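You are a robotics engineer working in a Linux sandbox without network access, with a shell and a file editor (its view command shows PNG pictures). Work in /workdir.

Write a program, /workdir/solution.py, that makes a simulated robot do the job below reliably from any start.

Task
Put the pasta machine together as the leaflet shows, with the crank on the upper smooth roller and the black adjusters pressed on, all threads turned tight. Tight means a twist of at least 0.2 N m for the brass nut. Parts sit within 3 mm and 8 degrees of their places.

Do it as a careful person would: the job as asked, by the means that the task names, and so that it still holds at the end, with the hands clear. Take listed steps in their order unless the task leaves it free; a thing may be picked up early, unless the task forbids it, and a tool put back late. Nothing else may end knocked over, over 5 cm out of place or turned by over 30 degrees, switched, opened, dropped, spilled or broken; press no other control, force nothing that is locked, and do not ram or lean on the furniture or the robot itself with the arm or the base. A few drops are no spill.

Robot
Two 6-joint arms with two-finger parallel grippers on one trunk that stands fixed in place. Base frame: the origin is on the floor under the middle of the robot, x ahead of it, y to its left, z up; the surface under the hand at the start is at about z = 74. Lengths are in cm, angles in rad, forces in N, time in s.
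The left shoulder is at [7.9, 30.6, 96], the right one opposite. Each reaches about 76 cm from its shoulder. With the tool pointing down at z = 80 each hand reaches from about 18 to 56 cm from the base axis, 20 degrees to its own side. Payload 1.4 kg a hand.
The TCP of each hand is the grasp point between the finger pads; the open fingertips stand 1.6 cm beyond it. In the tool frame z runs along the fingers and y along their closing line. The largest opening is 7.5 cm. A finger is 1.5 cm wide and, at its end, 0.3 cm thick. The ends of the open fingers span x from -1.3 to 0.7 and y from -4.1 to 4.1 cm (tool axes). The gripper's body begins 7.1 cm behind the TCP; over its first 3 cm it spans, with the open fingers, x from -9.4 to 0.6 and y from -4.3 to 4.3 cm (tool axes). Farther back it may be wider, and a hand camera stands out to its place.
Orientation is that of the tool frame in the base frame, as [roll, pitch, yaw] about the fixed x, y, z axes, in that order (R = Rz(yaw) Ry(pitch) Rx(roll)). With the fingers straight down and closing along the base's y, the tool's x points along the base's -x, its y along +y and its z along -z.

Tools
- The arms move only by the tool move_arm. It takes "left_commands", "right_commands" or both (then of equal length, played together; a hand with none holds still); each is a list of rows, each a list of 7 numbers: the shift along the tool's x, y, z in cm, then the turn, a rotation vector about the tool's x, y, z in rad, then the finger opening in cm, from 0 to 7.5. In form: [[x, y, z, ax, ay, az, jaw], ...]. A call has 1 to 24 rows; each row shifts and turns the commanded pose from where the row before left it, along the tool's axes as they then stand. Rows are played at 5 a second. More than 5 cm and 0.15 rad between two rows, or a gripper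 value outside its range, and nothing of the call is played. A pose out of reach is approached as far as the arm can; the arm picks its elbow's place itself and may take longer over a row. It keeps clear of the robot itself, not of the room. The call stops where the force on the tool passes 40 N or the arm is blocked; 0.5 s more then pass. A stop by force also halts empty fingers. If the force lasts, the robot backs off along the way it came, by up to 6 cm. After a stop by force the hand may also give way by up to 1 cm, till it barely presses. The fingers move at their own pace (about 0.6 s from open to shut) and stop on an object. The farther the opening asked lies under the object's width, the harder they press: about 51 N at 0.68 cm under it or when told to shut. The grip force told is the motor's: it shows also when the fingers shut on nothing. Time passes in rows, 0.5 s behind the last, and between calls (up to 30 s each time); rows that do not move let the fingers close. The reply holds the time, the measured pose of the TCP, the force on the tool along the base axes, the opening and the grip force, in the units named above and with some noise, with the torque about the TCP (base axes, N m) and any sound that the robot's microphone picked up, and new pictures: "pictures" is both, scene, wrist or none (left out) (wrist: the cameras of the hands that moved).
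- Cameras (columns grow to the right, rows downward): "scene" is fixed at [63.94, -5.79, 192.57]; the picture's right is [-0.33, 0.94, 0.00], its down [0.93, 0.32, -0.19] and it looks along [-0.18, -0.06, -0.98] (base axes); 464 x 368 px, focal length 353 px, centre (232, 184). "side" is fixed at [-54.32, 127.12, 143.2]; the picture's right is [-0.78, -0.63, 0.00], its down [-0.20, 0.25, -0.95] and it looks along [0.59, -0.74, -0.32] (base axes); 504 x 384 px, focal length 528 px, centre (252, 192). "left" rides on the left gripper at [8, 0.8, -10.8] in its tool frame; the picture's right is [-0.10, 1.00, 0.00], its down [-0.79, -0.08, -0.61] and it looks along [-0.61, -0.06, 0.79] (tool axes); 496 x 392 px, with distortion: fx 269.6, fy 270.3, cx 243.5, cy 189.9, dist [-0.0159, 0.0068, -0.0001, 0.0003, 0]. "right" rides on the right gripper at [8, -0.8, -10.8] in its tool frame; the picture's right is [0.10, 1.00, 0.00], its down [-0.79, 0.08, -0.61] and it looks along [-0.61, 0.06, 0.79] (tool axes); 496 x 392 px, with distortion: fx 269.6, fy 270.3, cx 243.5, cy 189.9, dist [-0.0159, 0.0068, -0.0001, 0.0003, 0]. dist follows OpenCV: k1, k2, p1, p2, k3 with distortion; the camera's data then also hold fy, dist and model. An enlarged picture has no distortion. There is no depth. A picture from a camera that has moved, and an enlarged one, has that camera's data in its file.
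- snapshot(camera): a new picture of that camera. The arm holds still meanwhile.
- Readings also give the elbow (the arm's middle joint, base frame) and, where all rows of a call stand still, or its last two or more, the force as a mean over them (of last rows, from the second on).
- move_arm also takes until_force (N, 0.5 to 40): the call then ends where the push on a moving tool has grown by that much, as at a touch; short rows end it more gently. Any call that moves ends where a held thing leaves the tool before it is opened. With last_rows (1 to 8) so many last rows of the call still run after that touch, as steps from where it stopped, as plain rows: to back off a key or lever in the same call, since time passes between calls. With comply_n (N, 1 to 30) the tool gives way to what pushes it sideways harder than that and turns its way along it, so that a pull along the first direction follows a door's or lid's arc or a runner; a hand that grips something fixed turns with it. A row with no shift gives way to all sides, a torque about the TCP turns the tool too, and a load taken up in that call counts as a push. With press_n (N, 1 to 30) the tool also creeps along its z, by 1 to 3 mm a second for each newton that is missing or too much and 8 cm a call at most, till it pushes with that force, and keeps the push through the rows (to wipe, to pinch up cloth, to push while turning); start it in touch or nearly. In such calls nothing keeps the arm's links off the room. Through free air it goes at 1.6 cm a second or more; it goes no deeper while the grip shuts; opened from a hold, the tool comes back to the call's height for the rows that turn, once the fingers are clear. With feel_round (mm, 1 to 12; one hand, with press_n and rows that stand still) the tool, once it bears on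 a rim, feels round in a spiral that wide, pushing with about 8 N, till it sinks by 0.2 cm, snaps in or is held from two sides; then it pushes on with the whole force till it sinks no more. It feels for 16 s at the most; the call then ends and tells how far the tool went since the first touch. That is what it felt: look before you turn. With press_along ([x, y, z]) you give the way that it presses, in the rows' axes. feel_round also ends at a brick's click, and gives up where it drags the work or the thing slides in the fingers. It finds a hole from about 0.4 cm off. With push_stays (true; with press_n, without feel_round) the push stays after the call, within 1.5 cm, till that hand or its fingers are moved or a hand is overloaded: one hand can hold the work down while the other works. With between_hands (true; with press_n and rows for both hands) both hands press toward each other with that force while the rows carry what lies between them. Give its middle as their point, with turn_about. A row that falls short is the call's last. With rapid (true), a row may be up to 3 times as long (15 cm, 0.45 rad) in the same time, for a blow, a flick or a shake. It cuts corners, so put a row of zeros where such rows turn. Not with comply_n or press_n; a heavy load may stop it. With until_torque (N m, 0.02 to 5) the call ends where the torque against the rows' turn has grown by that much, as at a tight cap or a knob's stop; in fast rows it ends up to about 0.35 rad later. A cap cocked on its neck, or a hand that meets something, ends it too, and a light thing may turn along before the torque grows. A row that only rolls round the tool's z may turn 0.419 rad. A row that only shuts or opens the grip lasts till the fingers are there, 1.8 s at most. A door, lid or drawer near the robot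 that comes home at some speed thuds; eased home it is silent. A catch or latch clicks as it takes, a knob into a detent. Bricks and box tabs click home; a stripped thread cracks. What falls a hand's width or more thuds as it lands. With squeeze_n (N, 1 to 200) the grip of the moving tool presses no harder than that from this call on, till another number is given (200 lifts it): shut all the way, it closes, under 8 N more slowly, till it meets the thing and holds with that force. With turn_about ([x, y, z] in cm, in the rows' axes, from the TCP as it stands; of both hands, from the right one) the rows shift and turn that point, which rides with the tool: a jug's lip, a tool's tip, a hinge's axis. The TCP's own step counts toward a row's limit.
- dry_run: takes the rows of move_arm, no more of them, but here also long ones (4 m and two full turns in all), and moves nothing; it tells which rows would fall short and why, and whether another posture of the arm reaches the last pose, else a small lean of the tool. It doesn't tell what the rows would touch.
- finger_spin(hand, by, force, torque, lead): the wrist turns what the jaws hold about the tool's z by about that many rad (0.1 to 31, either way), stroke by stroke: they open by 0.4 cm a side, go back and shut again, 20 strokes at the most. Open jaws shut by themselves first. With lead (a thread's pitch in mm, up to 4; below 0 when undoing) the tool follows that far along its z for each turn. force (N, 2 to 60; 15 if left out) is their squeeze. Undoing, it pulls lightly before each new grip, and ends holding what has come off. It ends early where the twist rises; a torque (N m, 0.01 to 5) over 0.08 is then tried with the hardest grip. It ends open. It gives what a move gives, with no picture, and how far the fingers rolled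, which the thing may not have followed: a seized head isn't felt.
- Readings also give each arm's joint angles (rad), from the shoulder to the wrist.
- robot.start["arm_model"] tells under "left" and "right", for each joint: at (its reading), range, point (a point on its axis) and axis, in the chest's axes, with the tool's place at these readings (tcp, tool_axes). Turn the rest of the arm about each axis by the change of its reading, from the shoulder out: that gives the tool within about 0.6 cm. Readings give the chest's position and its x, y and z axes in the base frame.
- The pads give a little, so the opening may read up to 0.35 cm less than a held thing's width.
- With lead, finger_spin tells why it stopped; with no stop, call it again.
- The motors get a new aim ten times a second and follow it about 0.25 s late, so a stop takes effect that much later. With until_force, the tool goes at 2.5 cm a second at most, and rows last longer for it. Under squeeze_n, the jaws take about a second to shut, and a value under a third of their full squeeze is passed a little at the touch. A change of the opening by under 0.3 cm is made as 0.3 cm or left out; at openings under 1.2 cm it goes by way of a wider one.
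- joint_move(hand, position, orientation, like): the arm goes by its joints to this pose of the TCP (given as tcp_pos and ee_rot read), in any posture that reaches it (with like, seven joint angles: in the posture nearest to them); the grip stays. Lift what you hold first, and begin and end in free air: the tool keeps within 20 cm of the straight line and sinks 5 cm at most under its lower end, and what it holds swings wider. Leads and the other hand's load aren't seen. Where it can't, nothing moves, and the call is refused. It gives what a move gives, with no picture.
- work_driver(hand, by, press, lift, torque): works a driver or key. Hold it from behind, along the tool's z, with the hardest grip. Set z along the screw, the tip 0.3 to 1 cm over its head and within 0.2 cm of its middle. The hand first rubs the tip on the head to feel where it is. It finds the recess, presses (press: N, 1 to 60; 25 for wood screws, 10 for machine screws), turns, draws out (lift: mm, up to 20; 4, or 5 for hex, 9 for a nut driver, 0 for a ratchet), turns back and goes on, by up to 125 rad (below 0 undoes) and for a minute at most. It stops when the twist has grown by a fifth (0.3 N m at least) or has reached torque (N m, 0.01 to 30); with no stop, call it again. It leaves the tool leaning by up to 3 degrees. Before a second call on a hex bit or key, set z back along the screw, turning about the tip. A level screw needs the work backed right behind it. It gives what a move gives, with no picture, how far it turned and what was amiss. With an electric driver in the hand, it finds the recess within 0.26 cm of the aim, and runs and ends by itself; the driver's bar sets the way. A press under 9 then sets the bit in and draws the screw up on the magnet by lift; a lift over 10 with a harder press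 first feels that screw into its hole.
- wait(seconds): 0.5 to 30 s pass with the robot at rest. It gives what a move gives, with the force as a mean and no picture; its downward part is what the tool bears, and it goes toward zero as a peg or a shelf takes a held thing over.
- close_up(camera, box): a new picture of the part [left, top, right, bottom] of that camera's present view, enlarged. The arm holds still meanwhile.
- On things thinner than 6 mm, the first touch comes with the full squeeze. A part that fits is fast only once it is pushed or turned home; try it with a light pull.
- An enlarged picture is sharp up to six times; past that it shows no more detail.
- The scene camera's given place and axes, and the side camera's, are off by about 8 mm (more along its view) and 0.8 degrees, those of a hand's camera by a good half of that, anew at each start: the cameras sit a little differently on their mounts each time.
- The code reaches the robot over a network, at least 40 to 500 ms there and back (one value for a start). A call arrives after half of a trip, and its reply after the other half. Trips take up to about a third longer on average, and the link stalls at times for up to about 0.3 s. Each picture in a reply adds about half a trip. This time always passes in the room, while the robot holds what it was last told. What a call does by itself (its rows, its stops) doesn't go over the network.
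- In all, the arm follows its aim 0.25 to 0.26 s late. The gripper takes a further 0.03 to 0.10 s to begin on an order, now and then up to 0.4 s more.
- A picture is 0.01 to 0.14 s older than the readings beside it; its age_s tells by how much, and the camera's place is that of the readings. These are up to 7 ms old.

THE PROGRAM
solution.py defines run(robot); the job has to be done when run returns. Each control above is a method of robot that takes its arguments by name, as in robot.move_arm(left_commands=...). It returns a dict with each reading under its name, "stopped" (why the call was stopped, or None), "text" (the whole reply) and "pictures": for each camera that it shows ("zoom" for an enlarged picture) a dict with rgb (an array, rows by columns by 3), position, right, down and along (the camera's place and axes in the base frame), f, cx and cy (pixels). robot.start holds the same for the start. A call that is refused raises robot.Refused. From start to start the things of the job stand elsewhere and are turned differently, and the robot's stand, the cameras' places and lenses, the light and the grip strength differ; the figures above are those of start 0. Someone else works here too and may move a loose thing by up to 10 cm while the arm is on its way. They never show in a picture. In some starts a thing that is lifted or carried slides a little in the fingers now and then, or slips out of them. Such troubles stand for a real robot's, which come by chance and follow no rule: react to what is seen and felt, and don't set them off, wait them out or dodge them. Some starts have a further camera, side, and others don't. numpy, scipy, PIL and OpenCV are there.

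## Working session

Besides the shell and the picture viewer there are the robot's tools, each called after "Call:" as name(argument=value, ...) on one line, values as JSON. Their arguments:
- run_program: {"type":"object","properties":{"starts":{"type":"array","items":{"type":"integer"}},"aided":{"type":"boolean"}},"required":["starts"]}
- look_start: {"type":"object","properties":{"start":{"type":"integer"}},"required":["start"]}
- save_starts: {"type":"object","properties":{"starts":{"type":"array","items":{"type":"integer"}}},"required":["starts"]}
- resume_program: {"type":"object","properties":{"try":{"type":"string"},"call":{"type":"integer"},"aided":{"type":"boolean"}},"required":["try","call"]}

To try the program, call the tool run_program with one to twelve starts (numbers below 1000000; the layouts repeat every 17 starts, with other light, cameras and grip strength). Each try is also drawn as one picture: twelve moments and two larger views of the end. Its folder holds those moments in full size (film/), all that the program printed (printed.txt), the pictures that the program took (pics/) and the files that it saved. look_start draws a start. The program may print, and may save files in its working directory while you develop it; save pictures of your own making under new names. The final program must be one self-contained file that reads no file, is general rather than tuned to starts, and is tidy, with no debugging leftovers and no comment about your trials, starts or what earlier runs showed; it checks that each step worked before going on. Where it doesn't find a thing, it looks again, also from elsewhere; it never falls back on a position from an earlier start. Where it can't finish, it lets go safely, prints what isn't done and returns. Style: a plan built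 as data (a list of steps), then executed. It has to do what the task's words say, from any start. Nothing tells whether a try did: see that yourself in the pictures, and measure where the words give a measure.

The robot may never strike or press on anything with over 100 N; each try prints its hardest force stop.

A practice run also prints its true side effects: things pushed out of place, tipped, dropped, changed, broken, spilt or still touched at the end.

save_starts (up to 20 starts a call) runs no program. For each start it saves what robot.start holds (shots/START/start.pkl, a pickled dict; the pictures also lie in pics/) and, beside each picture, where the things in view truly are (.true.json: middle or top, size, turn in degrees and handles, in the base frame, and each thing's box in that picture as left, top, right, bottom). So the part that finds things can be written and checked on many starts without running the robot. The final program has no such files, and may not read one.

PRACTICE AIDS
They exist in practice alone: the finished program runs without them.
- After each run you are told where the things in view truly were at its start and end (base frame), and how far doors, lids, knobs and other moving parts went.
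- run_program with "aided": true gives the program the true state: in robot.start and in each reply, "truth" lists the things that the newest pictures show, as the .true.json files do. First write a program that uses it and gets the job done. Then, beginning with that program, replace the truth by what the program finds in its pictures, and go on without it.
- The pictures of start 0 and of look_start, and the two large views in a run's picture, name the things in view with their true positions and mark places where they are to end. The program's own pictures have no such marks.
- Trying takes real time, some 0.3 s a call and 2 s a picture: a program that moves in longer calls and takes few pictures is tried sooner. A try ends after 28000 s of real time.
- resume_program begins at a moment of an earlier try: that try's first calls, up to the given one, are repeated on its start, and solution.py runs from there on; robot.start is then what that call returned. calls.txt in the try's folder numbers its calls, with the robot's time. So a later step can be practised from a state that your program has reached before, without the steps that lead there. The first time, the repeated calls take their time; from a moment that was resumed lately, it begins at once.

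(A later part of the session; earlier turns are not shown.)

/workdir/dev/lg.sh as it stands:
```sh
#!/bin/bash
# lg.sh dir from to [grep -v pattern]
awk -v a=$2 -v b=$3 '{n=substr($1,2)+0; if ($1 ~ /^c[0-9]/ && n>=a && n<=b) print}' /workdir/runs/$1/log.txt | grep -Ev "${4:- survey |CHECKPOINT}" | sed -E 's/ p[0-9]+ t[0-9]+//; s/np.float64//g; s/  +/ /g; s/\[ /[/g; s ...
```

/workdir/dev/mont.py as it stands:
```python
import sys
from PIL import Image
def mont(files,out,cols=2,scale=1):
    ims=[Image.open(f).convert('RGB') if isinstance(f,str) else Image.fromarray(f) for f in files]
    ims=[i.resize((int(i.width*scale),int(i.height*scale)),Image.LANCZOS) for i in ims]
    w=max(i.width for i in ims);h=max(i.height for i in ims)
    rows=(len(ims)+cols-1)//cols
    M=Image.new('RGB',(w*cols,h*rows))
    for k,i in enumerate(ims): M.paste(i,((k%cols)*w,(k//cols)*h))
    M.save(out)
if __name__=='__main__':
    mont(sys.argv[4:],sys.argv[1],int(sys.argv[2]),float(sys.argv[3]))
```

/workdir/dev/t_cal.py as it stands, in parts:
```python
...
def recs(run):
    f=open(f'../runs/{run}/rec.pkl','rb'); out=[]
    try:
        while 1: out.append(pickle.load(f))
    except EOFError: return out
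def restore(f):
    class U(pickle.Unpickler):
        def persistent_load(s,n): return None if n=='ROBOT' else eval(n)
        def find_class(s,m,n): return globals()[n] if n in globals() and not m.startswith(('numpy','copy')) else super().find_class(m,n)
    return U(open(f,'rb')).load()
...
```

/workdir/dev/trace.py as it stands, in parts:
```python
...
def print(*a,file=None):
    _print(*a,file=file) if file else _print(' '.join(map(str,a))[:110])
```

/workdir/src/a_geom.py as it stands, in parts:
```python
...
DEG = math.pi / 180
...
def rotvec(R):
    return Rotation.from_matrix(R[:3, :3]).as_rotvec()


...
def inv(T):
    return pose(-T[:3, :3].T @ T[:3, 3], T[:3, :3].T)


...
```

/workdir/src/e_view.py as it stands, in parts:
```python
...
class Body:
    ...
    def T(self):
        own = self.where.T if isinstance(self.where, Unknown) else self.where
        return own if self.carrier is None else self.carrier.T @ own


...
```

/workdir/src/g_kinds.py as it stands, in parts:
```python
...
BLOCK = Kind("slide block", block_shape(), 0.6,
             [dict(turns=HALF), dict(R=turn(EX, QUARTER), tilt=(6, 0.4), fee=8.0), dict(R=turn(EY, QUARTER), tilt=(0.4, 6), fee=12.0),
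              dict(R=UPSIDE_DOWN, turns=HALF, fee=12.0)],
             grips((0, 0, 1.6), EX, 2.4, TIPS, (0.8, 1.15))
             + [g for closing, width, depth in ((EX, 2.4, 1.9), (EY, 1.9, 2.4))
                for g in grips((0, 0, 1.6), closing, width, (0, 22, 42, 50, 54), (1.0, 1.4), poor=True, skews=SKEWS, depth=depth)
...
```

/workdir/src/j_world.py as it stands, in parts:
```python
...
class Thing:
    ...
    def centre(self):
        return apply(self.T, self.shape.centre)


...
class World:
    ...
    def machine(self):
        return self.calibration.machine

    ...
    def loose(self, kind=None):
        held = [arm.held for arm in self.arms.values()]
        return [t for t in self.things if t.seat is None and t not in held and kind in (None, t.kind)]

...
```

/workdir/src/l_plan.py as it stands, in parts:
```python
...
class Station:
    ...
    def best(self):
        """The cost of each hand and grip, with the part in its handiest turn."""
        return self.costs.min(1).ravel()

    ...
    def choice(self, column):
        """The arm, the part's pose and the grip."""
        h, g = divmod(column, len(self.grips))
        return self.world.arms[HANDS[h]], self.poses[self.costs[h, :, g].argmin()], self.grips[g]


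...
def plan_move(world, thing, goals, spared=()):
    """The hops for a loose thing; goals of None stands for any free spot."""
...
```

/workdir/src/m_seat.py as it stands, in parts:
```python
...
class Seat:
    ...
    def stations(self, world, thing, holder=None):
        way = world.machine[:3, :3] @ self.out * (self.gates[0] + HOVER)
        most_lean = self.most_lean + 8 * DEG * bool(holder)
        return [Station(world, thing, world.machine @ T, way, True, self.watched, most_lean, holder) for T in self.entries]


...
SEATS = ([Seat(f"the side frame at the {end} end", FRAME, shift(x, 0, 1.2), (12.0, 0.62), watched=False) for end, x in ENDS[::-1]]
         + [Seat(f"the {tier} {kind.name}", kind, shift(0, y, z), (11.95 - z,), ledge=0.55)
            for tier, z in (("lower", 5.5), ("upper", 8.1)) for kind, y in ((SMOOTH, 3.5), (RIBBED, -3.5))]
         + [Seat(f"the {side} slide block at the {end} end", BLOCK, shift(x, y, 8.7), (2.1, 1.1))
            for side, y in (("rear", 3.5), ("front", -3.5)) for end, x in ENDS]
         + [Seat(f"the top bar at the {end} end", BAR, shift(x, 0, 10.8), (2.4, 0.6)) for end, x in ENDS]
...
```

```bash
cd /workdir/dev; cat > t_q.py <<'E'
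from t_cal import *
def describe(g):
    D=inv(g.settled)@g.T
    sq=g.settled
    return 'tilt %.0f skew/bank rotvec %s width %.1f slack %.2f cost %.1f'%(math.degrees(math.acos(-g.T[2,2])),(rotvec(g.T@inv(g.settled))/DEG).round(0),g.width,g.slack,g.cost)+' bank %.0f tcp %s'%(math.degrees(math.asin(g.T[2,1])),g.T[:3,3].round(2))
for run,st,seat in (('050_start99',432,8),('050_start98',372,9)):
    w=restore(f'../runs/{run}/state_{st}.pkl')
    print(w.machine[:3,3],[ (t.centre.round(1),round(t.score,2)) for t in w.loose(BLOCK)])
    for t in w.loose(BLOCK):
        ch=plan_move(w,t,SEATS[seat].stations(w,t))
        if ch:
            s,c,e=ch[0]; arm,T,g=s.choice(c); print(t.centre,arm.hand,describe(g),s.best[c],len(ch))
    R=[a for a in recs(run) if a[0]=='reach']
E
python3 t_q.py
```

```text
[43.896  1.91  73.936] [(array([68.2,  0.4, 74.9]), np.float64(0.86)), (array([78.2, 28.5, 74.9]), np.float64(0.81))]
[68.188  0.438 74.889] left tilt 56 skew/bank rotvec [20.  2. 11.] width 1.9 slack 1.22 cost 6.9 bank 20 tcp [-1.06 -0.49  2.52] 2.892363910190358 2
[78.234 28.537 74.89 ] left tilt 60 skew/bank rotvec [31.  0. -0.] width 1.9 slack 0.80 cost 6.9 bank 31 tcp [-1.13 -0.42  2.46] 5.502349493371271 2
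[43.785  1.511 73.931] [(array([73.3, -3.9, 74.9]), np.float64(0.83))]
[73.292 -3.949 74.882] right tilt 60 skew/bank rotvec [ 0. 31.  0.] width 2.4 slack 0.80 cost 6.9 bank -31 tcp [0.42 1.13 2.46] 5.0161329059538335 2
```

```bash
cd /workdir; tail -45 runs/050_start96/printed.txt | cut -c1-200; ls runs/050_start96 | head -80 | tr '\n' ' '; bash dev/lg.sh 050_start96 272 830 " survey |CHECKPOINT| move | sight |rivals|in touch|held|approach" | head -120
```

```text
the rear slide block at the crank end has left the fingers
fit the rear slide block at the crank end: the slide block slipped out of the fingers
fit the front slide block at the crank end: the slide block is not where it was
fit the front slide block at the crank end: the fingers missed the slide block
fit the front slide block at the crank end: the front slide block at the crank end does not go in
fit the top bar at the crank end: the top bar is not where it was
fit the top bar at the crank end: the top bar is not where it was
fit the top bar at the crank end: the top bar is not where it was
fit the top bar at the crank end: the top bar slipped out of the fingers
fit the top bar at the crank end: the top bar slipped out of the fingers
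fit the top bar at the crank end: no grip works for the top bar
tighten the brass nut at the crank end: the brass nut at the crank end is not tight
tighten the brass nut at the crank end: the brass nut at the crank end is not tight
tighten the brass nut at the crank end: the hand was stopped at a nut
fit the adjuster at the guard end: the adjuster is not where it was
fit the adjuster at the crank end: no adjuster is in sight
fit the adjuster at the crank end: no adjuster is in sight
fit the adjuster at the crank end: no adjuster is in sight
fit the adjuster at the crank end: no adjuster is in sight
fit the adjuster at the crank end: no adjuster is in sight
fit the adjuster at the crank end: no adjuster is in sight
fit the adjuster at the crank end: no adjuster is in sight
fit the adjuster at the crank end: no adjuster is in sight
not done: fit the adjuster at the crank end; press home the adjuster at the crank end; fit the crank; settle t
calls.txt film film.png log.txt ov pics printed.txt rec.pkl solution.py state_1133.pkl state_1158.pkl state_125.pkl state_1285.pkl state_1322.pkl state_147.pkl state_1639.pkl state_1678.pkl state_169.pkl state_17.pkl state_1780.pkl state_190.pkl state_214.pkl state_233.pkl state_254.pkl state_272.pkl state_333.pkl state_361.pkl state_46.pkl state_79.pkl state_799.pkl state_826.pkl view_1017.pkl view_1048.pkl view_113.pkl view_1442.pkl view_1492.pkl view_1569.pkl view_1697.pkl view_17.pkl view_1712.pkl view_1728.pkl view_1796.pkl view_1811.pkl view_1826.pkl view_1874.pkl view_1889.pkl view_1904.pkl view_1920.pkl view_1936.pkl view_1951.pkl view_1999.pkl view_2014.pkl view_2029.pkl view_2056.pkl view_2071.pkl view_2086.pkl view_2134.pkl view_2149.pkl view_2164.pkl view_2191.pkl view_2206.pkl view_2221.pkl view_2269.pkl view_2284.pkl view_2299.pkl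 view_2326.pkl view_2341.pkl view_2356.pkl view_2405.pkl view_2421.pkl view_2436.pkl view_2462.pkl view_2477.pkl view_2492.pkl view_2542.pkl view_2558.pkl view_2573.pkl view_2600.pkl view_2615.pkl view_2630.pkl c272 measure slide block support .90 seen 142 [-.01 0. .11] [-.23 -.13 .16]
c272 STEP fit the rear slide block at the crank end
c275 thing slide block score .93 [-.36 .34 .07] turn 3.8 [39.66 48.22 74.83]
c275 pick left slide block off .49 3.8 room 1.12 margin .97
c282 LOST slide block [45.6 30.73 83.15]
c282 TROUBLE the slide block slipped out of the fingers 
c315 STEP fit the rear slide block at the crank end
c318 thing slide block score .94 [-.13 -.03 .16] turn 1.4 [31.81 2.15 74.9]
c318 pick left slide block off .21 1.4 room 1.30 margin .34
c333 measure slide block support .92 seen 140 [-0. 0. .02] [-.24 .04 .12]
c333 STEP fit the front slide block at the guard end
c337 thing slide block score .73 [-.38 .69 .41] turn .2 [28.28 28.41 75.17]
c337 pick right slide block off .88 .2 room 1.29 margin .60
c361 measure slide block support .80 seen 100 [.02 0. -.02] [-.02 .35 -.07]
c361 STEP fit the front slide block at the crank end
c366 thing slide block score .94 [.01 1.02 -.23] turn 117.0 [42.26 40.71 74.74]
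c366 pick left slide block off 2.56 117.0 room -9.40 margin -1.41
c368 thing slide block score .46 [5.35 -.36 .08] turn 91.9 [47.61 40.35 74.82]
c368 TROUBLE the slide block is not where it was 
c414 STEP fit the front slide block at the crank end
c462 scan slide block [43.3 -.22 75.97] []
c464 scan slide block [43.3 -.22 75.97] []
c466 scan slide block [43.4 -13.22 75.97] []
c469 scan slide block [43.2 12.78 75.97] []
c471 scan slide block [45.48 30.6 74.8] []
c474 scan slide block [38. -40. 74.77] []
c476 scan slide block [58. -40. 74.77] []
c479 scan slide block [38. -20. 74.77] []
c483 scan slide block [58. -20. 74.77] []
c486 scan slide block [38. -0. 74.77] []
c488 scan slide block [58. -0. 74.77] []
c490 scan slide block [38. 20. 74.77] []
c492 scan slide block [58. 20. 74.77] []
c494 scan slide block [38. 40. 74.77] []
c497 scan slide block [58. 40. 74.77] []
c499 thing slide block score .53 [-.11 -.09 -.01] turn 2.3 [37.8 -12.78 76.54]
c499 pick left slide block off .12 2.3 room .51 margin .42
c507 TROUBLE the fingers missed the slide block 
c564 STEP fit the front slide block at the crank end
c613 scan slide block [43.28 -.19 76.03] []
c615 scan slide block [43.28 -.19 76.03] []
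c617 scan slide block [43.43 -13.19 76.03] []
c620 scan slide block [43.13 12.81 76.02] []
c622 scan slide block [45.48 30.6 74.8] []
c625 scan slide block [38. -40. 74.83] []
c628 scan slide block [58. -40. 74.83] []
c630 scan slide block [38. -20. 74.83] []
c632 scan slide block [58. -20. 74.83] []
c635 scan slide block [38. -0. 74.83] []
c637 scan slide block [58. -0. 74.83] []
c640 scan slide block [38. 20. 74.83] []
c642 scan slide block [58. 20. 74.83] []
c644 scan slide block [38. 40. 74.83] [(array([41.75, 40.85, 74.82]), (.7797528368057378))]
c646 thing slide block score .60 [.37 -.16 -.08] turn 1.6 [42.13 40.69 74.74]
c646 pick left slide block off .43 1.6 room .95 margin .80
c735 TROUBLE the front slide block at the crank end does not go in 
c741 put slide block [-.13 -.09 -.21]
c770 STEP fit the front slide block at the crank end
c773 thing slide block score .59 [-.13 -.09 -.07] turn .9 [39.24 47.81 74.72]
c773 pick left slide block off .20 .9 room .90 margin .93
c799 measure slide block support .70 seen 94 [-.01 0. -.24] [-0. -.03 .13]
c799 STEP fit the top bar at the guard end
c803 thing top bar score .95 [.35 -.35 -.92] turn 1.1 [51.22 -44.96 74.82]
c803 pin [.58 -.12 -.89 -.98]
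c803 pick right top bar off 1.05 1.1 room -.27 margin .80
c805 thing top bar score .97 [.07 -.03 .04] turn .1 [51.29 -44.99 74.86]
c805 pin [1.11 -.39 -1.75 -1.92]
c805 pick right top bar off .08 .1 room .10 margin .66
c826 measure top bar support .92 seen 232 [-0. -0. -.04] [.21 -.05 .19]
c826 STEP fit the top bar at the crank end
c830 thing top bar score .77 [5.69 -3.34 .42] turn 7.9 [46.89 -30.9 76.09]
c830 pin [-.2 -.21 -.37 -.36]
c830 pick left top bar off 6.34 7.9 room .87 margin -.64
```

```bash
cd /workdir; ls runs/050_start96/ov | grep -E "^0(36[0-9]|499|646|773|799|83[0-9]|85[0-9]|89[0-9])" | grep jpg | tr '\n' ' '; cd runs/050_start96/ov; python3 ../../../dev/mont.py /tmp/m.jpg 4 0.8 0366_slide_block.jpg 0368_slide_block.jpg 0499_slide_block.jpg 0646_slide_block.jpg 0773_slide_block.jpg 0799_measure.jpg 0830_top_bar.jpg 0834_top_bar.jpg
```

```text
0361_measure.jpg 0366_slide_block.jpg 0368_slide_block.jpg 0499_slide_block.jpg 0646_slide_block.jpg 0773_slide_block.jpg 0799_measure.jpg 0830_top_bar.jpg 0834_top_bar.jpg 0850_machine.jpg 0854_top_bar.jpg 0858_top_bar.jpg 0894_top_bar.jpg 
```

View /tmp/m.jpg

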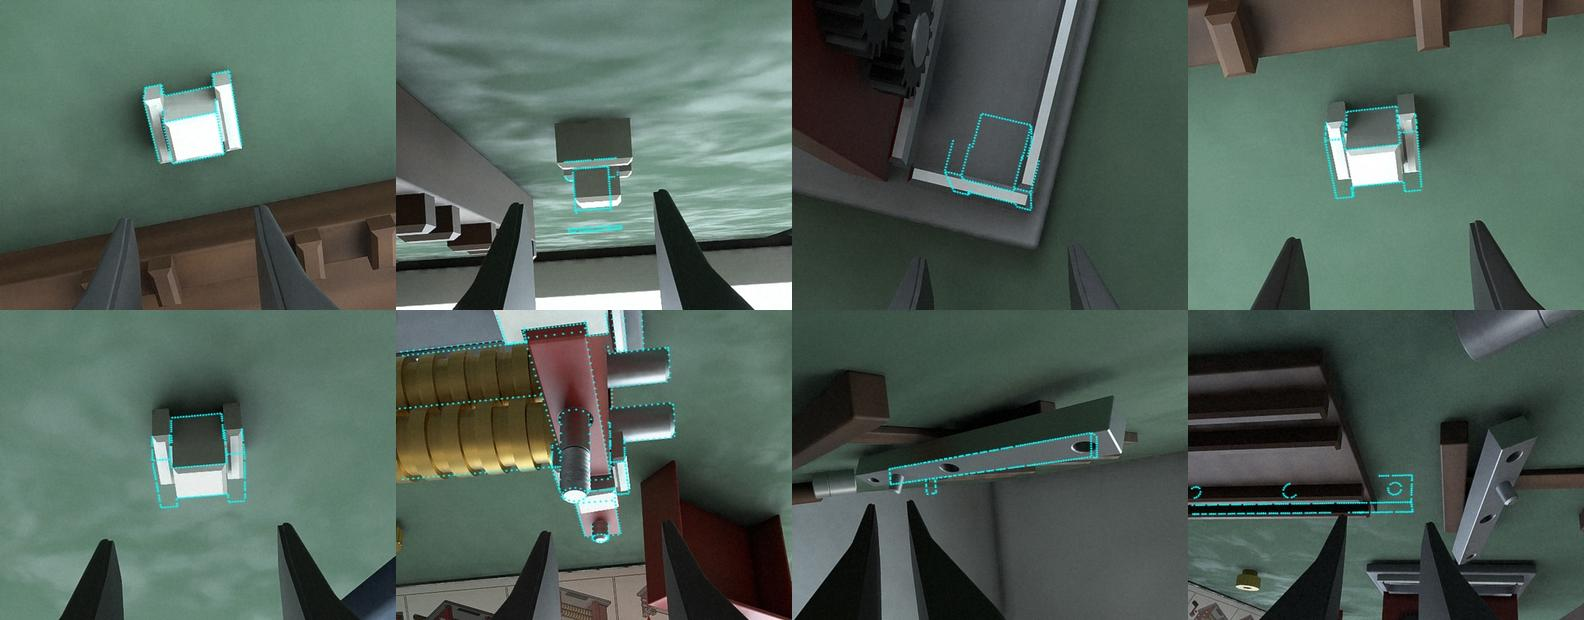

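```bash
cd /workdir; cat src/j_world.py
```

```text
# ---------------------------------------------------------------- what is where

class Thing:
    """A part or rack: loose on the table, in a hand, or seated at a pose in the machine's frame (proven once seen there)."""

    def __init__(self, sighting):
        self.kind, self.shape = sighting.kind, sighting.kind.shape
        self.T, self.cov, self.score, self.lead = sighting.T, sighting.cov, sighting.score, sighting.lead
        self.seat, self.proven, self.snapped, self.fell = None, False, False, False
        self.sighted_at, self.shifts, self.examined, self.pin = sighting.centre, 0, False, np.zeros(4)

    @property
    def centre(self):
        return apply(self.T, self.shape.centre)


STAND = Shape().block((-20, 14.5), (-42, 42), (0, 90)).block((-20, 17.6), (-42, 42), (0, 87.5)).finish()


class World:
    """The robot's picture of the table, and the looks that keep it true."""

    def __init__(self, robot):
        self.robot = robot
        self.calibration = Calibration(74.0)
        self.arms = {hand: Arm(robot, hand, self.calibration) for hand in HANDS}
        self.arms["left"].partner, self.arms["right"].partner = self.arms["right"], self.arms["left"]
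        self.lens = robot.start["pictures"]["scene"]
        self.things, self.fixtures, self.outline = [], [(STAND, np.eye(4))], None
        self.has_machine, self.berth = False, None
        self.filled, self.refuted, self.letdowns = {}, [], []
        self.fallen, self.drops, self.orderly = set(), {}, None

    @property
    def machine(self):
        return self.calibration.machine

    @property
    def level(self):
        return self.calibration.level

    def loose(self, kind=None):
        held = [arm.held for arm in self.arms.values()]
        return [t for t in self.things if t.seat is None and t not in held and kind in (None, t.kind)]

    def built(self, but=()):
        seated = [(t.shape, self.machine @ t.seat) for t in self.things if t.seat is not None and t not in but]
        return [(BASE.shape, self.machine)] * self.has_machine + seated

    def placed(self, but=()):
        """Shapes and poses of all that stands on the table."""
        return self.built(but) + [(t.shape, t.T) for t in self.loose() if t not in but]

    def obstacles(self, but=(), more=()):
        return Solids(self.placed(but) + self.fixtures + list(more))

    def inland(self, points):
        """How far points lie inside the table's outline."""
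        return np.array([cv2.pointPolygonTest(self.outline, p[:2].tolist(), True) for p in np.reshape(points, (-1, 3))])

    @property
    def sides(self):
        """The least and the greatest y for the arms: a wall may stand just beyond either end of the table."""
        return (-56.0, 56.0) if self.outline is None else (self.outline[:, 1].min() - 1.5, self.outline[:, 1].max() + 1.5)

    def on_table(self, point):
        return self.inland(point)[0] > -2

    def unfound(self):
        """The kinds of parts of which too few have been seen for sure."""
        is_sure = lambda t: t.score > 0.6 or t not in self.loose()
        return [kind for kind, count in KIT.items() if kind.grips and sum(t.kind is kind and is_sure(t) for t in self.things) < count]

    def reserved(self):
        """Patches of the table that stay free for the machine and for the hands at its ends."""
        patch = np.array([(x, y, 0) for x in (-16, 21) for y in (-9, 9)])
        place = apply(self.machine if self.berth is None else self.berth, patch)
        return [np.vstack([apply(self.machine, patch), place, place + (12, 0, 0)])]

    def forget(self, thing):
        """Strikes out a thing that is not where it was believed to be."""
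        self.things.remove(thing)
        if thing.seat is not None:
            self.fallen.add(thing.kind)
        self.filled = {seat: part for seat, part in self.filled.items() if part is not thing}

    # -- pictures

    def expected_view(self, arm=None):
        """A camera's present view, without taking a picture."""
        if arm is None:
            return View(self.lens, self.calibration.scene(camera_pose(self.lens)))
        return View(dict(arm.lens, dist=0), arm.camera)

    def sees_machine(self, arm, tool, held, T, opening):
        """Whether the hand's camera would make out the machine past the fingers and a held shape at T."""
        view = self.expected_view(arm)
        view.T = tool @ arm.mount
        blockers = Solids(self.built() + [(held, T), (hand_shape(opening), tool)])
        return sum(len(view.visible(shape, P, blockers, 250)) for shape, P in self.built() if shape in LANDMARKS) > 150

    def shows_machine(self, arm, tools):
        """For each tool pose, whether the hand's camera has a good part of the base, a frame or a bar in its picture."""
        view, cameras, shares = self.expected_view(arm), tools @ arm.mount, [np.zeros(len(tools))]
        for shape, T in self.built():
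            if shape in LANDMARKS:
                local = (apply(T, shape.spots) - cameras[:, None, :3, 3]) @ cameras[:, :3, :3]
                shares.append((np.abs(local[..., :2]) * view.f < local[..., 2:] * view.size / 2).all(2).mean(1))
        return np.max(shares, 0) > 0.45

    def close_up(self, arm, points, border=0.0):
        """An enlarged picture, by a hand's camera or else the scene's, that shows these points."""
        whole = self.expected_view(arm)
        points = np.reshape(points, (-1, 3))
        pixels, pad = whole.project(points), border * whole.scale(points.mean(0))
        low, high = np.clip(pixels.min(0) - pad, 0, whole.size), np.clip(pixels.max(0) + pad, 0, whole.size)
        half = whole.size / 2 * np.clip(((high - low) / whole.size).max(), 1 / 6, 1)
        middle = np.clip((low + high) / 2, half, whole.size - half)
        box = np.round(np.concatenate([middle - half, middle + half])).astype(int).tolist()
        reply = self.robot.close_up(camera=arm.hand if arm else "scene", box=box)
        if arm and arm.hand + "_tcp_pos" in reply:
            arm.note(reply)
        return View(reply["pictures"]["zoom"], self.expected_view(arm).T)

    def arm_mask(self, view, poses):
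        mask = np.zeros(view.size[::-1], np.uint8)
        for arm, T in poses:
            centres, radii = arm.balls(T, arm.width)
            for centre, radius in zip(centres[0], radii):
                if (centre - view.T[:3, 3]) @ view.T[:3, 2] > 3:
                    cv2.circle(mask, view.project(centre).astype(int).tolist(), int((radius + 1.2) * view.scale(centre)), 1, -1)
        return mask > 0

    def work_area(self, view, far=82):
        mask = np.zeros(view.size[::-1], np.uint8)
        corners = [(x, y, self.level) for x, y in ((16, -62), (far, -62), (far, 62), (16, 62))]
        return cv2.fillConvexPoly(mask, view.project(corners).astype(np.int32), 1) > 0

    def overview(self):
        """The work area from the scene camera, put together from enlarged tiles."""
        whole = self.robot.snapshot(camera="scene")["pictures"]["scene"]
        view = self.expected_view()
        tile = (view.size * min(1.0, view.scale(np.array([50, 0, self.level])) / 11)).astype(int)
        y, x = np.nonzero(self.work_area(view))
        cover = lambda v, n, limit: np.linspace(v.min(), max(v.min(), v.max() - n), math.ceil((np.ptp(v) + 1) / (n - 2))).clip(0, limit - n).astype(int)
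        tiles = [self.robot.close_up(camera="scene", box=[int(v) for v in (left, top, left + tile[0], top + tile[1])])["pictures"]["zoom"]
                 for top in cover(y, tile[1], view.size[1]) for left in cover(x[(y >= top) & (y < top + tile[1])], tile[0], view.size[0])]
        return add_paints(View(stitch(whole, tiles), view.T), self.level)

    def table_top(self, view):
        """Marks the pixels of the table that neither the arms nor the leaflet cover; notes the table's outline and the leaflet."""
        scale = view.scale(np.array([50, 0, self.level])) / 4
        small = lambda image: cv2.resize(image.astype(np.uint8), None, fx=0.25, fy=0.25, interpolation=cv2.INTER_AREA)
        disc = lambda cm: cv2.getStructuringElement(cv2.MORPH_ELLIPSE, (2 * round(cm * scale / 2) + 1,) * 2)
        hull = lambda mask: cv2.convexHull(np.argwhere(mask)[:, ::-1] * 4 + 2)
        filled = lambda corners: cv2.fillConvexPoly(np.zeros(view.size[::-1], np.uint8), corners, 1)
        arms = self.arm_mask(view, [(arm, arm.tool) for arm in self.arms.values()])
        labels, _ = ndimage.label(cv2.erode(small(view.paints[TABLE]), disc(1)) > 200)
        sizes = np.bincount(labels.ravel())[1:]
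        corners = hull(np.isin(labels, 1 + np.flatnonzero(sizes > 0.01 * sizes.max())))
        top, around = (cv2.dilate(filled(corners), np.ones((int(cm * 8 * scale),) * 2)) > 0 for cm in (0.4, 1.75))
        paper = cv2.morphologyEx(small(view.paints[STEEL] * (around & ~arms)), cv2.MORPH_OPEN, disc(0.5)) > 128
        paper = ndimage.binary_fill_holes(cv2.morphologyEx(paper.astype(np.uint8), cv2.MORPH_CLOSE, disc(1)))
        labels, count = ndimage.label(cv2.morphologyEx(paper.astype(np.uint8), cv2.MORPH_OPEN, disc(5)))
        beyond = ~small(self.work_area(view, 78)).astype(bool) | (ndimage.binary_erosion(np.ones_like(paper), iterations=3) == 0)
        sheet = np.isin(labels, [k for k in range(1, count + 1) if beyond[labels == k].any()])
        if self.outline is None:
            self.outline = view.on_level(corners[:, 0], self.level)[:, :2].astype(np.float32)
        if sheet.any():
            top &= cv2.dilate(filled(hull(sheet)), np.ones((int(4 * scale),) * 2)) == 0
            self.fixtures[1:] = [leaflet_at(view.on_level(hull(sheet)[:, 0], self.level))]
        return top & ~arms & self.work_area(view)

    def survey(self):
        """Looks over the whole table for the machine and for all loose things."""
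        view = self.overview()
        record_view(view)
        allowed = self.table_top(view)
        if not (self.has_machine and self.sight_machine(None, view)):
            self.find_machine(view, allowed)
        if self.fallen and self.orderly is not None:
            view.changed = changes(view, self.orderly)
        known, others = self.loose(), self.built()
        self.things = [t for t in self.things if t not in known]
        others += [(arm.held.shape, arm.tool @ arm.grasp) for arm in self.arms.values() if arm.held]
        erase(view, others)
        for kind, count in KIT.items():
            count -= sum(t.kind is kind for t in self.things)
            beneath = self.built() + [(t.shape, t.T) for t in known if t.kind is not kind]
            things = self.look_for(view, kind, count, others, allowed, beneath) if count else []
            for thing in [t for t in known if t.kind is kind]:
                anew = next((t for t in things if np.linalg.norm(t.centre - thing.centre) < 2), None)
                if anew is None:
                    thing.score = min(thing.score, 0.45 if view.marks(allowed, thing.centre) else 0.61)
                    things.append(thing)
                elif thing.score > 0.6 and not thing.fell:
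                    anew.fell = False
                    if kind.rest_of(anew.T) is not kind.rest_of(thing.T) and np.linalg.norm(anew.centre - thing.centre) < 0.8:
                        things[things.index(anew)] = thing
            things = sorted(things, key=lambda t: -t.score)[:count]
            trace("survey", kind.name, [(t.centre.round(1).tolist(), round(heading(t.T) / DEG), round(t.score, 2)) for t in things])
            self.things += things
            others += [(t.shape, t.T) for t in things]
            erase(view, [(t.shape, t.T) for t in things if t.score > 0.6])
        if self.orderly is None or not (self.unfound() or any(t.fell for t in self.loose())):
            self.orderly = likeness(view)

    def look_for(self, view, kind, count, others, allowed, beneath):
        """Things of a kind in a picture: first as they usually lie, then in every way that they can, fallen ones on other things too."""
        found = []
        for every_rest in (False, True)[:len(kind.rests) + (kind in self.fallen)]:
            if sum(s.score > 0.6 for s in found) < count or kind in self.fallen:
                relief = Relief(self.level, beneath * (every_rest and kind in self.fallen))
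                more = search(view, kind, relief, others, count + 1, allowed, self.on_table, every_rest)
                more = [s for s in more if s.score > 0.6 or kind in self.fallen or not (every_rest and kind.rest_of(s.T).fee)]
                found = sorted(found + more, key=lambda s: -s.score)
        things = []
        for sighting in found:
            near = lambda centre: np.linalg.norm(sighting.centre - centre) < 1.5
            if not any(near(t.centre) for t in things) and (sighting.score > 0.7 or not any(near(c) for k, c in self.refuted if k is kind)):
                things.append(Thing(sighting))
                things[-1].cov = sighting.cov + kind.rest_of(sighting.T).spread(sighting.T, 0.35, 1.0)
                things[-1].fell = kind in self.fallen
        return things

    def screens(self, arm):
        """The fingers and the leaflet, which hide things from a hand's camera."""
        return [(hand_shape(arm.width), arm.tool)] + self.fixtures[1:]

    def scan(self, arm, kind, point):
        """Looks for a part round a point with a hand's camera; tells whether one was found."""
        corners = point + np.array([(-12, -12, 0), (12, -12, 0), (12, 12, 0), (-12, 12, 0)])
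        view = add_paints(self.close_up(arm, corners), self.level, white=0.1)
        if self.shows_machine(arm, arm.tool[None])[0]:
            self.sight_machine(arm, view)
        doubtful, screens = self.loose(kind), self.screens(arm)
        others, view.changed = self.placed(doubtful), np.True_
        erase(view, others)
        allowed = view.mask([(Shape().block(*zip(corners.min(0), corners.max(0) + (0, 0, 1))).finish(), np.eye(4))]) & ~view.mask(screens)
        found = self.look_for(view, kind, 1, others + screens, allowed, others)
        found = [t for t in found if t.score > 0.62 and view.inside(view.project(t.centre[None]), 10)[0]][:1]
        trace("scan", kind.name, point, [(t.centre, t.score) for t in found])
        snap("scan", view, [Body(t.shape, t.T) for t in found])
        if found:
            self.things = [t for t in self.things if t not in doubtful] + found
        return bool(found)

    def find_machine(self, view, allowed):
        found = search(view, BASE, Relief(self.level), [], 1, allowed, self.on_table)
        if not found:
            raise Trouble("the machine's base is not in sight")
        self.calibration.machine = pose((*found[0].T[:2, 3], self.level), rot(EZ * heading(found[0].T)))
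        self.calibration.loosen(3, 6)
        self.has_machine = True
        self.sight_machine(None, view)

    def riders(self, arm, camera):
        """The hand and what it holds, as bodies that ride with its camera."""
        bodies = [Body(hand_shape(arm.width), inv(arm.mount), camera, matched=False)]
        return bodies + ([Body(arm.held.shape, arm.hold, camera, matched=False)] if arm.held else [])

    def fit_machine(self, arm, view, calibration):
        """Fits the machine into a picture and corrects a calibration by it; gives the support, or 0 if it is not seen well."""
        view.T = self.expected_view(arm).T
        rows = calibration.hand_rows(arm.hand, arm.kin, arm.q, arm.torque, view.T) if arm else calibration.scene_rows(view.T)
        camera = Unknown(view.T, calibration.expect(rows))
        doubtful = [t for t in self.things if t.seat is not None and not t.proven]
        marks = [Body(shape, T, matched=shape in LANDMARKS) for shape, T in self.built(doubtful)]
        hiding = [Body(t.shape, t.T, matched=False) for t in self.loose() if t.shape.radius > 6]
        hiding += [Body(t.shape, self.machine @ t.seat, matched=False) for t in doubtful]
        hiding += self.riders(arm, camera) if arm else [Body(s, T, matched=False) for hand in self.arms.values() for s, T in hand.solids()]
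        support, seen = align(view, camera, marks, hiding)
        strain = camera.strain
        trace("sight", arm and arm.hand, "support %.2f seen %d strain %.1f" % (support, seen, strain), camera.offset[:3], camera.offset[3:] / DEG)
        record("sight", arm and (arm.hand, arm.read, arm.torque), inv(self.machine) @ camera.T, camera.cov, support)
        snap("machine", view, marks + hiding)
        calibration.absorb(rows, camera)
        return support * (seen > 80 and support > (0.48 if strain < 12 else 0.6) and strain < 80), seen

    def sight_machine(self, arm, view):
        """Corrects the calibration by a picture of the machine, more freely if that fits far better; tells whether it was seen."""
        if arm:
            self.calibration.move_on(arm.hand, arm.q)
        better = copy.deepcopy(self.calibration)
        support, seen = self.fit_machine(arm, view, better)
        if support < 0.76:
            freer = copy.deepcopy(self.calibration)
            if arm:
                freer.unsettle(arm.hand)
            else:
                freer.loosen(2.5, 7)
            other, _ = self.fit_machine(arm, view, freer)
            if other > support + 0.04 + 12 / max(seen, 1) * bool(support):
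                better, support = freer, other
        if support:
            before = self.expected_view().T
            self.calibration.adopt(better)
            for thing in self.loose() if arm else ():
                thing.T = self.expected_view().T @ inv(before) @ thing.T
        view.T = self.expected_view(arm).T
        return bool(support)

    def sight_thing(self, arm, thing):
        """Fits a loose thing afresh into a hand's picture; tells whether it is still about where it was."""
        kind, shape = thing.kind, thing.shape
        relief = Relief(self.level, self.placed([thing]) * thing.fell)
        level = float(np.median(relief.under(shape, thing.T)[1]))
        view = add_paints(self.close_up(arm, apply(thing.T, shape.corners), 3.0), self.level, white=0.1)
        others = self.placed([thing]) + [(hand_shape(arm.width), arm.tool)]
        cov = thing.cov + spread((0.35, 0.35, 0.2), (0.4, 0.4, 3.0)) + spread(0.2, (3, 3, 0)) * thing.fell
        sunk = lambda s: relief.sunk(shape, s.T)
        former_lead = lambda s: thing.lead * (s.T[:3, 0] @ thing.T[:3, 0])
        rating = lambda s: s.score * (0.6 + 0.4 * s.paint) - 0.2 * sunk(s) + 0.25 * former_lead(s)
        best, rivals = judge(view, kind, thing.T, cov, others, True), []
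        if kind.rest_of(thing.T).turns > 4:
            best = max(best, judge(view, kind, reversed_pose(best.T, best.centre), cov, others, True), key=rating)
        if best.score < kind.sure or thing.fell:
            for rest in enumerate(kind.rests):
                rivals += [judge_resting(view, kind, T, relief, others, 1.0, 6.0, spread(0.2, 0.4), True)
                           for _, _, T in sweep(view, kind, [rest], thing.centre, level, 2.5)[:2 + (len(kind.rests) == 1)]]
        trace("rivals", [(round(rating(s), 2), round(s.paint, 2), round(sunk(s), 2), kind.rests.index(kind.rest_of(s.T))) for s in [best] + rivals])
        rival = max(rivals, key=rating, default=best)
        best = rival if rating(rival) > rating(best) + (0.02 if thing.fell else 0.1) else best
        if sunk(best):
            ray = best.centre - view.T[:3, 3]
            best = judge(view, kind, moved(best.T, ray / ray[2] * (sunk(best) + 0.3)), spread((0.4, 0.4, 0.08), (0.4, 0.4, 3.0)), others, True)
        trace("thing", kind.name, "score %.2f" % best.score, best.centre - thing.centre, "turn %.1f" % (gap(kind.twin_nearest(best.T, thing.T), thing.T)[1] / DEG), best.centre)
        snap(kind.name, view, [Body(shape, best.T)] + [Body(s, T, matched=False) for s, T in others])
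        if best.score < kind.sure - 0.15 * (np.linalg.norm(best.centre - thing.centre) < (3.5 if thing.score > 0.6 else 1.5)):
            return False
        thing.lead = former_lead(best) + best.lead
        thing.T = self.flip_to_pin(view, thing, best.T, others) if kind is BAR else best.T
        thing.cov, thing.score = best.cov, max(thing.score, best.score)
        return True

    def flip_to_pin(self, view, bar, T, others):
        """The flip of a bar's fitted pose that all looks for its pin so far speak for."""
        poses = T @ FLIPS
        former = int(np.argmin([gap(P, bar.T)[1] for P in poses]))
        votes = bar.pin[np.arange(4) ^ former] * (gap(poses[former], bar.T)[1] < 0.7) + pin_evidence(view, T, others) + (0.04, 0, 0, 0)
        for k, P in enumerate(poses):
            votes[k] -= max(0.0, self.level - 0.45 - apply(P, PIN.corners)[:, 2].min()) + 0.3 * (P[2, 2] < -0.7 and BAR not in self.fallen)
        bar.pin = votes[np.arange(4) ^ votes.argmax()]
        trace("pin", votes)
        return poses[votes.argmax()]

    def sight_held(self, arm, view, poses, cov, pivot):
        """Fits the held thing into its hand's picture, starting from likely poses; gives the best fit."""
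        shape = arm.held.shape
        part = view.crop(apply(poses[0], shape.centre), 1.6 * shape.radius + 1.5, 45.0)
        others = [(hand_shape(arm.width), arm.tool)] + self.built()
        best = max((locate(part, shape, T, cov, pivot, others) for T in poses), key=lambda body: body.support)
        trace("held", arm.held.kind.name, "support %.2f seen %d" % (best.support, best.seen), arm.tool[:3, :3].T @ best.where.offset[:3], arm.tool[:3, :3].T @ best.where.offset[3:] / DEG, "width", arm.width)
        snap("held", part, [best] + [Body(s, T, matched=False) for s, T in others])
        return best


LANDMARKS = (BASE.shape, FRAME.shape, BAR.shape)


def leaflet_at(outline):
    """The leaflet as a board that leans back from the near edge of its outline on the table's plane."""
    sides = [(a, b) for a, b in zip(outline, np.roll(outline, -1, 0)) if abs(b[1] - a[1]) > 2 * abs(b[0] - a[0])]
    weigh = lambda side: abs(side[1][1] - side[0][1]) * (max(side[0][0], side[1][0]) < outline[:, 0].min() + 10)
    a, b = sorted(max(sides, key=weigh), key=lambda p: p[1]) if sides else (outline[0], outline[0] + EY)
    T = pose(a, rot(EZ * math.atan2(a[0] - b[0], b[1] - a[1])))
    local = apply(inv(T), outline)
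    near = local[local[:, 0] < 2.5]
    board = Shape().block((0, 6), (near[:, 1].min() - 1, near[:, 1].max() + 1), (-3, 32)).finish()
    return board, T @ shift(local[:, 0].min() - 0.3) @ turn(EY, 20 * DEG)
```

```bash
cd /workdir; cat src/f_find.py
```

```text
# ---------------------------------------------------------------- finding things by paint and edges

def stitch(whole, tiles):
    """One large picture from enlarged tiles, each brought to the brightness of the whole."""
    zoom = tiles[0]["f"] / whole["f"]
    size = tuple(int(n * zoom) for n in whole["rgb"].shape[1::-1])
    cx, cy = whole["cx"] * zoom, whole["cy"] * zoom
    grow = np.array([[zoom, 0, (zoom - 1) / 2], [0, zoom, (zoom - 1) / 2]])
    coarse = cv2.warpAffine(whole["rgb"], grow, size, flags=cv2.INTER_CUBIC)
    out = coarse.copy()
    for tile in tiles:
        place = np.array([[1, 0, cx - tile["cx"]], [0, 1, cy - tile["cy"]]])
        under = cv2.warpAffine(coarse, place, tile["rgb"].shape[1::-1], flags=cv2.WARP_INVERSE_MAP)
        gain = np.median((under[::4, ::4] + 1.0) / (tile["rgb"][::4, ::4] + 1.0), axis=(0, 1))
        cv2.warpAffine(np.clip(tile["rgb"] * gain, 0, 255).astype(np.uint8), place, size, out, cv2.INTER_LINEAR, cv2.BORDER_TRANSPARENT)
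    return dict(tiles[0], rgb=out, cx=cx, cy=cy)


def add_paints(view, level, white=0.5):
    """Gives the view one map for each paint, judged against the colour that the table has near each pixel."""
    shrink = max(2.0, view.size[0] / 200)
    small = np.log(cv2.resize(view.rgb, None, fx=1 / shrink, fy=1 / shrink, interpolation=cv2.INTER_AREA).astype(np.float32) + 4)
    hue = small[..., ::2] - small[..., 1:2]
    green = hue[(hue.max(2) < -0.03) & (hue.sum(2) < -0.18) & (small[..., 1] > 3.2)]
    typical = np.median(green, 0) if len(green) > 50 else np.array([-0.2, -0.16])
    weight = cv2.erode((np.linalg.norm(hue - typical, axis=2) < 0.11).astype(np.float32), np.ones((3, 3)))
    sigma = min(40.0, 4.5 * view.scale(view.on_level(view.size / 2, level)) / shrink)
    for _ in range(2):
        overall = (small * weight[..., None]).sum((0, 1)) / max(weight.sum(), 1)
        field = cv2.GaussianBlur((small - overall) * weight[..., None], (0, 0), sigma)
        field = overall + field / (cv2.GaussianBlur(weight, (0, 0), sigma)[..., None] + 1e-3)
        rest = small - field
        weight = ((np.linalg.norm(rest[..., ::2] - rest[..., 1:2], axis=2) < 0.1) & (np.abs(rest[..., 1]) < 0.3)).astype(np.float32)
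    field = cv2.resize(field.astype(np.float32), tuple(view.size))
    r, g, b = (np.log(cv2.GaussianBlur(view.rgb[..., k].astype(np.float32), (0, 0), 1.0) + 4) - field[..., k] for k in range(3))
    white = np.minimum(white, 0.55 * (math.log(244) - field.mean(2)))
    light, red, blue = (r + g + b) / 3, r - g, b - g
    rise = lambda x, low, high: np.clip((x - low) / (high - low), 0, 1)
    near = lambda x, y, radius: rise(np.hypot(red - x, blue - y), 1.5 * radius, 0.7 * radius)
    neutral, glare = near(0.2, 0.16, 0.13), rise(view.rgb.min(2).astype(np.float32), 235, 250)
    view.paints = np.zeros((7, *light.shape), np.uint8)
    view.paints[TABLE] = 255 * near(0, 0, 0.1)
    view.paints[STEEL] = 255 * np.maximum(neutral * rise(light, -0.25, 0.15), glare)
    view.paints[WHITE] = 255 * np.maximum(neutral * rise(light, white - 0.15, white + 0.15), glare)
    view.paints[BLACK] = 255 * near(0.2, 0.18, 0.16) * rise(light, 0.05, -0.3)
    brass = rise(red, 0.1, 0.2) * rise(red, 0.7, 0.55) * rise(blue, -0.05, -0.2)
    dazzling = rise(view.rgb[..., 1].astype(np.float32), 215, 235) * rise(cv2.blur(brass, (2 * round(sigma * shrink / 4) + 1,) * 2), 0.03, 0.07)
    view.paints[BRASS] = 255 * np.maximum(brass, dazzling)
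    view.paints[RED] = 255 * rise(red, 0.55, 0.72)
    view.paints[WOOD] = 255 * near(0.42, 0.04, 0.14)
    return view


def likeness(view):
    return cv2.resize(view.tones, (464, 368), interpolation=cv2.INTER_AREA)


def changes(view, earlier):
    """The pixels at which a fixed camera's view differs from an earlier likeness."""
    difference = likeness(view) - earlier
    marked = np.linalg.norm(difference - np.median(difference, (0, 1)), axis=2) > 0.13
    return cv2.resize(cv2.dilate(marked.astype(np.uint8), np.ones((5, 5))), tuple(view.size)) > 0


def paint_match(view, shape, T, shifts=((0, 0),), blockers=None):
    """Share of the shape's spots that show their paint, for each pixel shift."""
    points, paints = apply(T, shape.spots), shape.paints
    weights = 1 / np.sqrt(np.bincount(paints)[paints])
    whole = weights.sum()
    if blockers is not None:
        shown = ~blockers.hidden(view.T[:3, 3], points) & view.inside(view.project(points), 0)
        points, paints, weights = points[shown], paints[shown], weights[shown]
    x, y = np.moveaxis(np.clip(np.round(view.project(points)[:, None] + shifts), 0, view.size - 1).astype(int), 2, 0)
    return weights @ view.paints[paints[:, None], y, x] / 255 / max(weights.sum(), 0.5 * whole)


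class Sighting:
    """A pose at which a picture seems to show a thing of some kind; lead is what speaks for this end over the other."""

    def __init__(self, kind, T, cov, score, paint=1.0, lead=0.0):
        self.kind, self.T, self.cov, self.score, self.paint, self.lead = kind, T, cov, score, paint, lead
        self.centre = apply(T, kind.shape.centre)


def reversed_pose(T, centre):
    return nudge(T, np.array([0, 0, 0, 0, 0, math.pi]), centre)


def locate(view, shape, T, cov, centre, others, widely=True):
    """The best fit of one shape among others that may hide it, given a prior round T."""
    hiding, bodies = [Body(s, P, matched=False) for s, P in others], []
    for start in [T] + (scatter(view, shape, T, cov, centre, others) if widely else []):
        body = Body(shape, Unknown(T, cov, centre))
        body.where.T = start
        fit([(view, None)], [body] + hiding, (9, 6, 4, 3, 2) if start is T else (5, 4, 3, 2))
        bodies.append(body)
    return max(bodies, key=lambda body: body.support - 0.003 * body.where.strain)


def gear_evidence(view, T, others):
    """How far a picture speaks for a roller's black gear being at the end where this pose has it."""
    blockers, evidence = Solids(others + [(SPINDLE, T)]), 0.0
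    for sign in (1, -1):
        points = apply(T, GEAR * sign)
        shown = ~blockers.hidden(view.T[:3, 3], points) & view.inside(view.project(points), 0)
        evidence += sign * np.mean(shown * (view.marks(view.paints[BLACK], points) / 255 - 0.4))
    return evidence


def judge(view, kind, T, cov, others, widely=False):
    """Fits one thing into a view, starting at T, and rates how well edges and paint agree."""
    shape = kind.shape
    middle = apply(T, shape.centre)
    part = view.crop(middle, 1.4 * shape.radius + 1.5 + 1.5 * widely, max(14.0 + 12 * widely, 90 / shape.radius))
    near = [(s, P) for s, P in others if np.linalg.norm(apply(P, s.centre) - middle) < s.radius + shape.radius + 12]
    body = locate(part, shape, T, cov, middle, near, widely)
    paint = paint_match(part, shape, body.T, blockers=Solids(near))[0]
    shown = body.seen / max(1, len(part.visible(shape, body.T, Solids([(shape, body.T)]))))
    score = body.support * min(1.0, 0.2 + 0.35 * widely + paint) * min(1.0, 0.5 + shown) - 0.002 * body.where.strain
    lead = gear_evidence(part, body.T, near) if kind in (RIBBED, SMOOTH) else 0.0
    return Sighting(kind, body.T, body.where.cov, score + 0.3 * lead * paint, paint, lead)


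def pin_evidence(view, T, others):
    """For each of the four flips in which a top bar fills the same space, how far a picture speaks for its pin being there."""
    evidence = []
    for P in T @ FLIPS:
        middle = apply(P, PIN.centre)
        part, pin = view.crop(middle, 1.6, 45.0), Body(PIN, Unknown(P, spread(0.05, 0.3), middle))
        whole = len(part.visible(PIN, P, Solids([(PIN, P)]), border=-1000))
        fit([(part, None)], [pin] + [Body(s, Q, matched=False) for s, Q in [(BAR.shape, P)] + others], (4, 3, 2))
        evidence.append((pin.support - 0.27) * min(1.0, pin.seen / max(whole, 1)))
    return np.array(evidence)


def sweep(view, kind, rests, middle, level, reach):
    """The likeliest poses round a point over all headings and ways of resting, best first."""
    shape = kind.shape
    part = view.crop(middle, shape.radius * 1.2 + reach, max(3.0, min(12.0, 40 / shape.radius)))
    scale, found = part.scale(middle), []
    blur = 3 if shape.radius * scale > 30 else 2
    for number, rest in rests:
        count = max(1, round(rest.turns * min(10.0, shape.radius * scale / (1.4 * blur))))
        for yaw in np.arange(count) * rest.turns / count:
            T = turn(EZ, yaw) @ rest.T
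            centre = apply(T, shape.centre) + (0, 0, level)
            T = moved(T, part.on_level(part.project(middle), centre[2]) - centre + (0, 0, level))
            edges = shape.contour(apply(inv(T), part.T[:3, 3]))
            edges = edges[np.linspace(0, len(edges) - 1, 90).astype(int)]
            shifts, score = part.slide(*part.normals(apply(T, edges[:, :3]), edges[:, 3:] @ T[:3, :3].T), int(reach * scale) + blur, blur)
            score = score * (0.2 + paint_match(part, shape, T, shifts))
            k = score.argmax()
            step = part.on_level(part.project(middle) + shifts[k], centre[2]) - part.on_level(part.project(middle), centre[2])
            found.append((score[k], number, yaw, moved(T, step)))
    found.sort(key=lambda item: -item[0])
    kept = []
    for item in found:
        if all(item[1] != other[1] or abs(wrap(item[2] - other[2])) > 0.4 for other in kept) and item[0] > 0.75 * found[0][0]:
            kept.append(item)
    return [(score, number, T) for score, number, _, T in kept]


def taken_up(view, placed):
    """The pixels that known things fill; where the base has changed its looks, something may lie on it."""
    return view.mask((s, T) for s, T in placed if s is not BASE.shape) | view.mask((s, T) for s, T in placed if s is BASE.shape) & ~view.changed


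def judge_resting(view, kind, T, relief, others, sideways, yaw=10.0, more=0.0, widely=False):
    """Fits a thing that rests in about this way on whatever is under it."""
    cov = kind.rest_of(T).spread(T, sideways, yaw) + spread((0, 0, 0.3), (5, 5, 0)) * relief.bears(kind.shape, T) + more
    return judge(view, kind, relief.settle(kind.shape, T, view.T[:3, 3]), cov, others, widely)


def aloft(view, sighting, relief, others):
    """A sighting of a long part, or one of it lying across tall things if that fits as well."""
    shape, ray = sighting.kind.shape, sighting.centre - view.T[:3, 3]
    for height, top in ((9.5, 10.2), (12.0, 12.5)):
        upper, T = Relief(relief.level, relief.placed, top), moved(sighting.T, ray / ray[2] * (relief.level + height + 1 - sighting.centre[2]))
        if shape.radius > 3 and np.mean(upper.under(shape, T)[1] > relief.level + height - 1.5) > 0.08:
            rival = judge_resting(view, sighting.kind, T, upper, others, 1.5)
            if rival.score > sighting.score - 0.03:
                return rival
    return sighting


def erase(view, placed):
    """Takes the paints of known things out of a view, so that nothing else is made of them."""
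    for shape, T in placed:
        covered = cv2.dilate(taken_up(view, [(shape, T)]).astype(np.uint8), np.ones((3, 3))) > 0
        for paint in {*shape.paints, *([WHITE] if STEEL in shape.paints else [])}:
            view.paints[paint][covered] = 0


def search(view, kind, relief, others, wanted, allowed, on_table, every_rest=False):
    """Up to `wanted` sightings of a kind among the pixels that `allowed` marks."""
    shape, level, view = kind.shape, relief.level, copy.copy(view)
    view.paints = view.paints.copy()
    shrink = max(1.0, view.scale(view.on_level(view.size / 2, level)) / 5)
    small = lambda image: cv2.resize(image, None, fx=1 / shrink, fy=1 / shrink, interpolation=cv2.INTER_AREA)
    grown = lambda mask: cv2.dilate(small(mask.astype(np.uint8) * 255), np.ones((3, 3))) > 0
    paint = small(view.paints[shape.paints[0]]) / 255 * small(allowed.astype(np.uint8))
    solid = [(s, T) for s, T in others if WOOD not in s.paints[:1]]
    paint[grown(taken_up(view, solid))] = 0
    rests = list(enumerate(kind.rests if every_rest else kind.rests[:1]))
    found = []
    for _ in range(2 * wanted + 14):
        density = cv2.GaussianBlur(paint, (0, 0), 4 * kind.girth)
        y, x = np.unravel_index(density.argmax(), density.shape)
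        if density[y, x] < 0.22 or sum(s.score > 0.7 for s in found) >= wanted:
            break
        middle = view.on_level((np.array([x, y]) + 0.5) * shrink, level + apply(kind.rests[0].T, shape.centre)[2])
        around = others + [(shape, s.T) for s in found if s.score > 0.6]
        guesses = [g for g in sweep(view, kind, rests, middle, level, max(1.2, 0.85 * shape.radius))[:2 + len(rests)] if g[0] > 0.3]
        tries = [judge_resting(view, kind, T, relief, around, 1.5) for _, _, T in guesses]
        for sighting, (rough, _, _) in zip(tries, guesses):
            sighting.score = max(sighting.score, min(0.55, 0.7 * rough) * (sighting.paint > 0.4))
        best = max(tries, key=lambda s: s.score, default=None)
        if best is not None and kind.rest_of(best.T).turns > 4:
            best = max(best, judge_resting(view, kind, reversed_pose(best.T, best.centre), relief, around, 1.0), key=lambda s: s.score)
        if best is not None and relief.placed:
            best = aloft(view, best, relief, around)
        cv2.circle(paint, (int(x), int(y)), round(5 * max(1.5, 0.4 * shape.radius)), 0, -1)
        if best is not None and best.score > 0.4 and on_table(best.centre) and view.marks(allowed, apply(best.T, shape.spots)).mean() > 0.3:
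            found.append(best)
            if best.score > 0.6:
                paint[grown(view.mask([(shape, best.T)]))] = 0
            if best.score > 0.68:
                erase(view, [(shape, best.T)])
    kept = []
    for sighting in sorted(found, key=lambda s: -s.score):
        taken = Solids(solid + [(shape, s.T) for s in kept])
        if np.mean(taken.distance(apply(sighting.T, shape.spots)) < 0) < 0.3:
            kept.append(sighting)
    return kept[:wanted]
```

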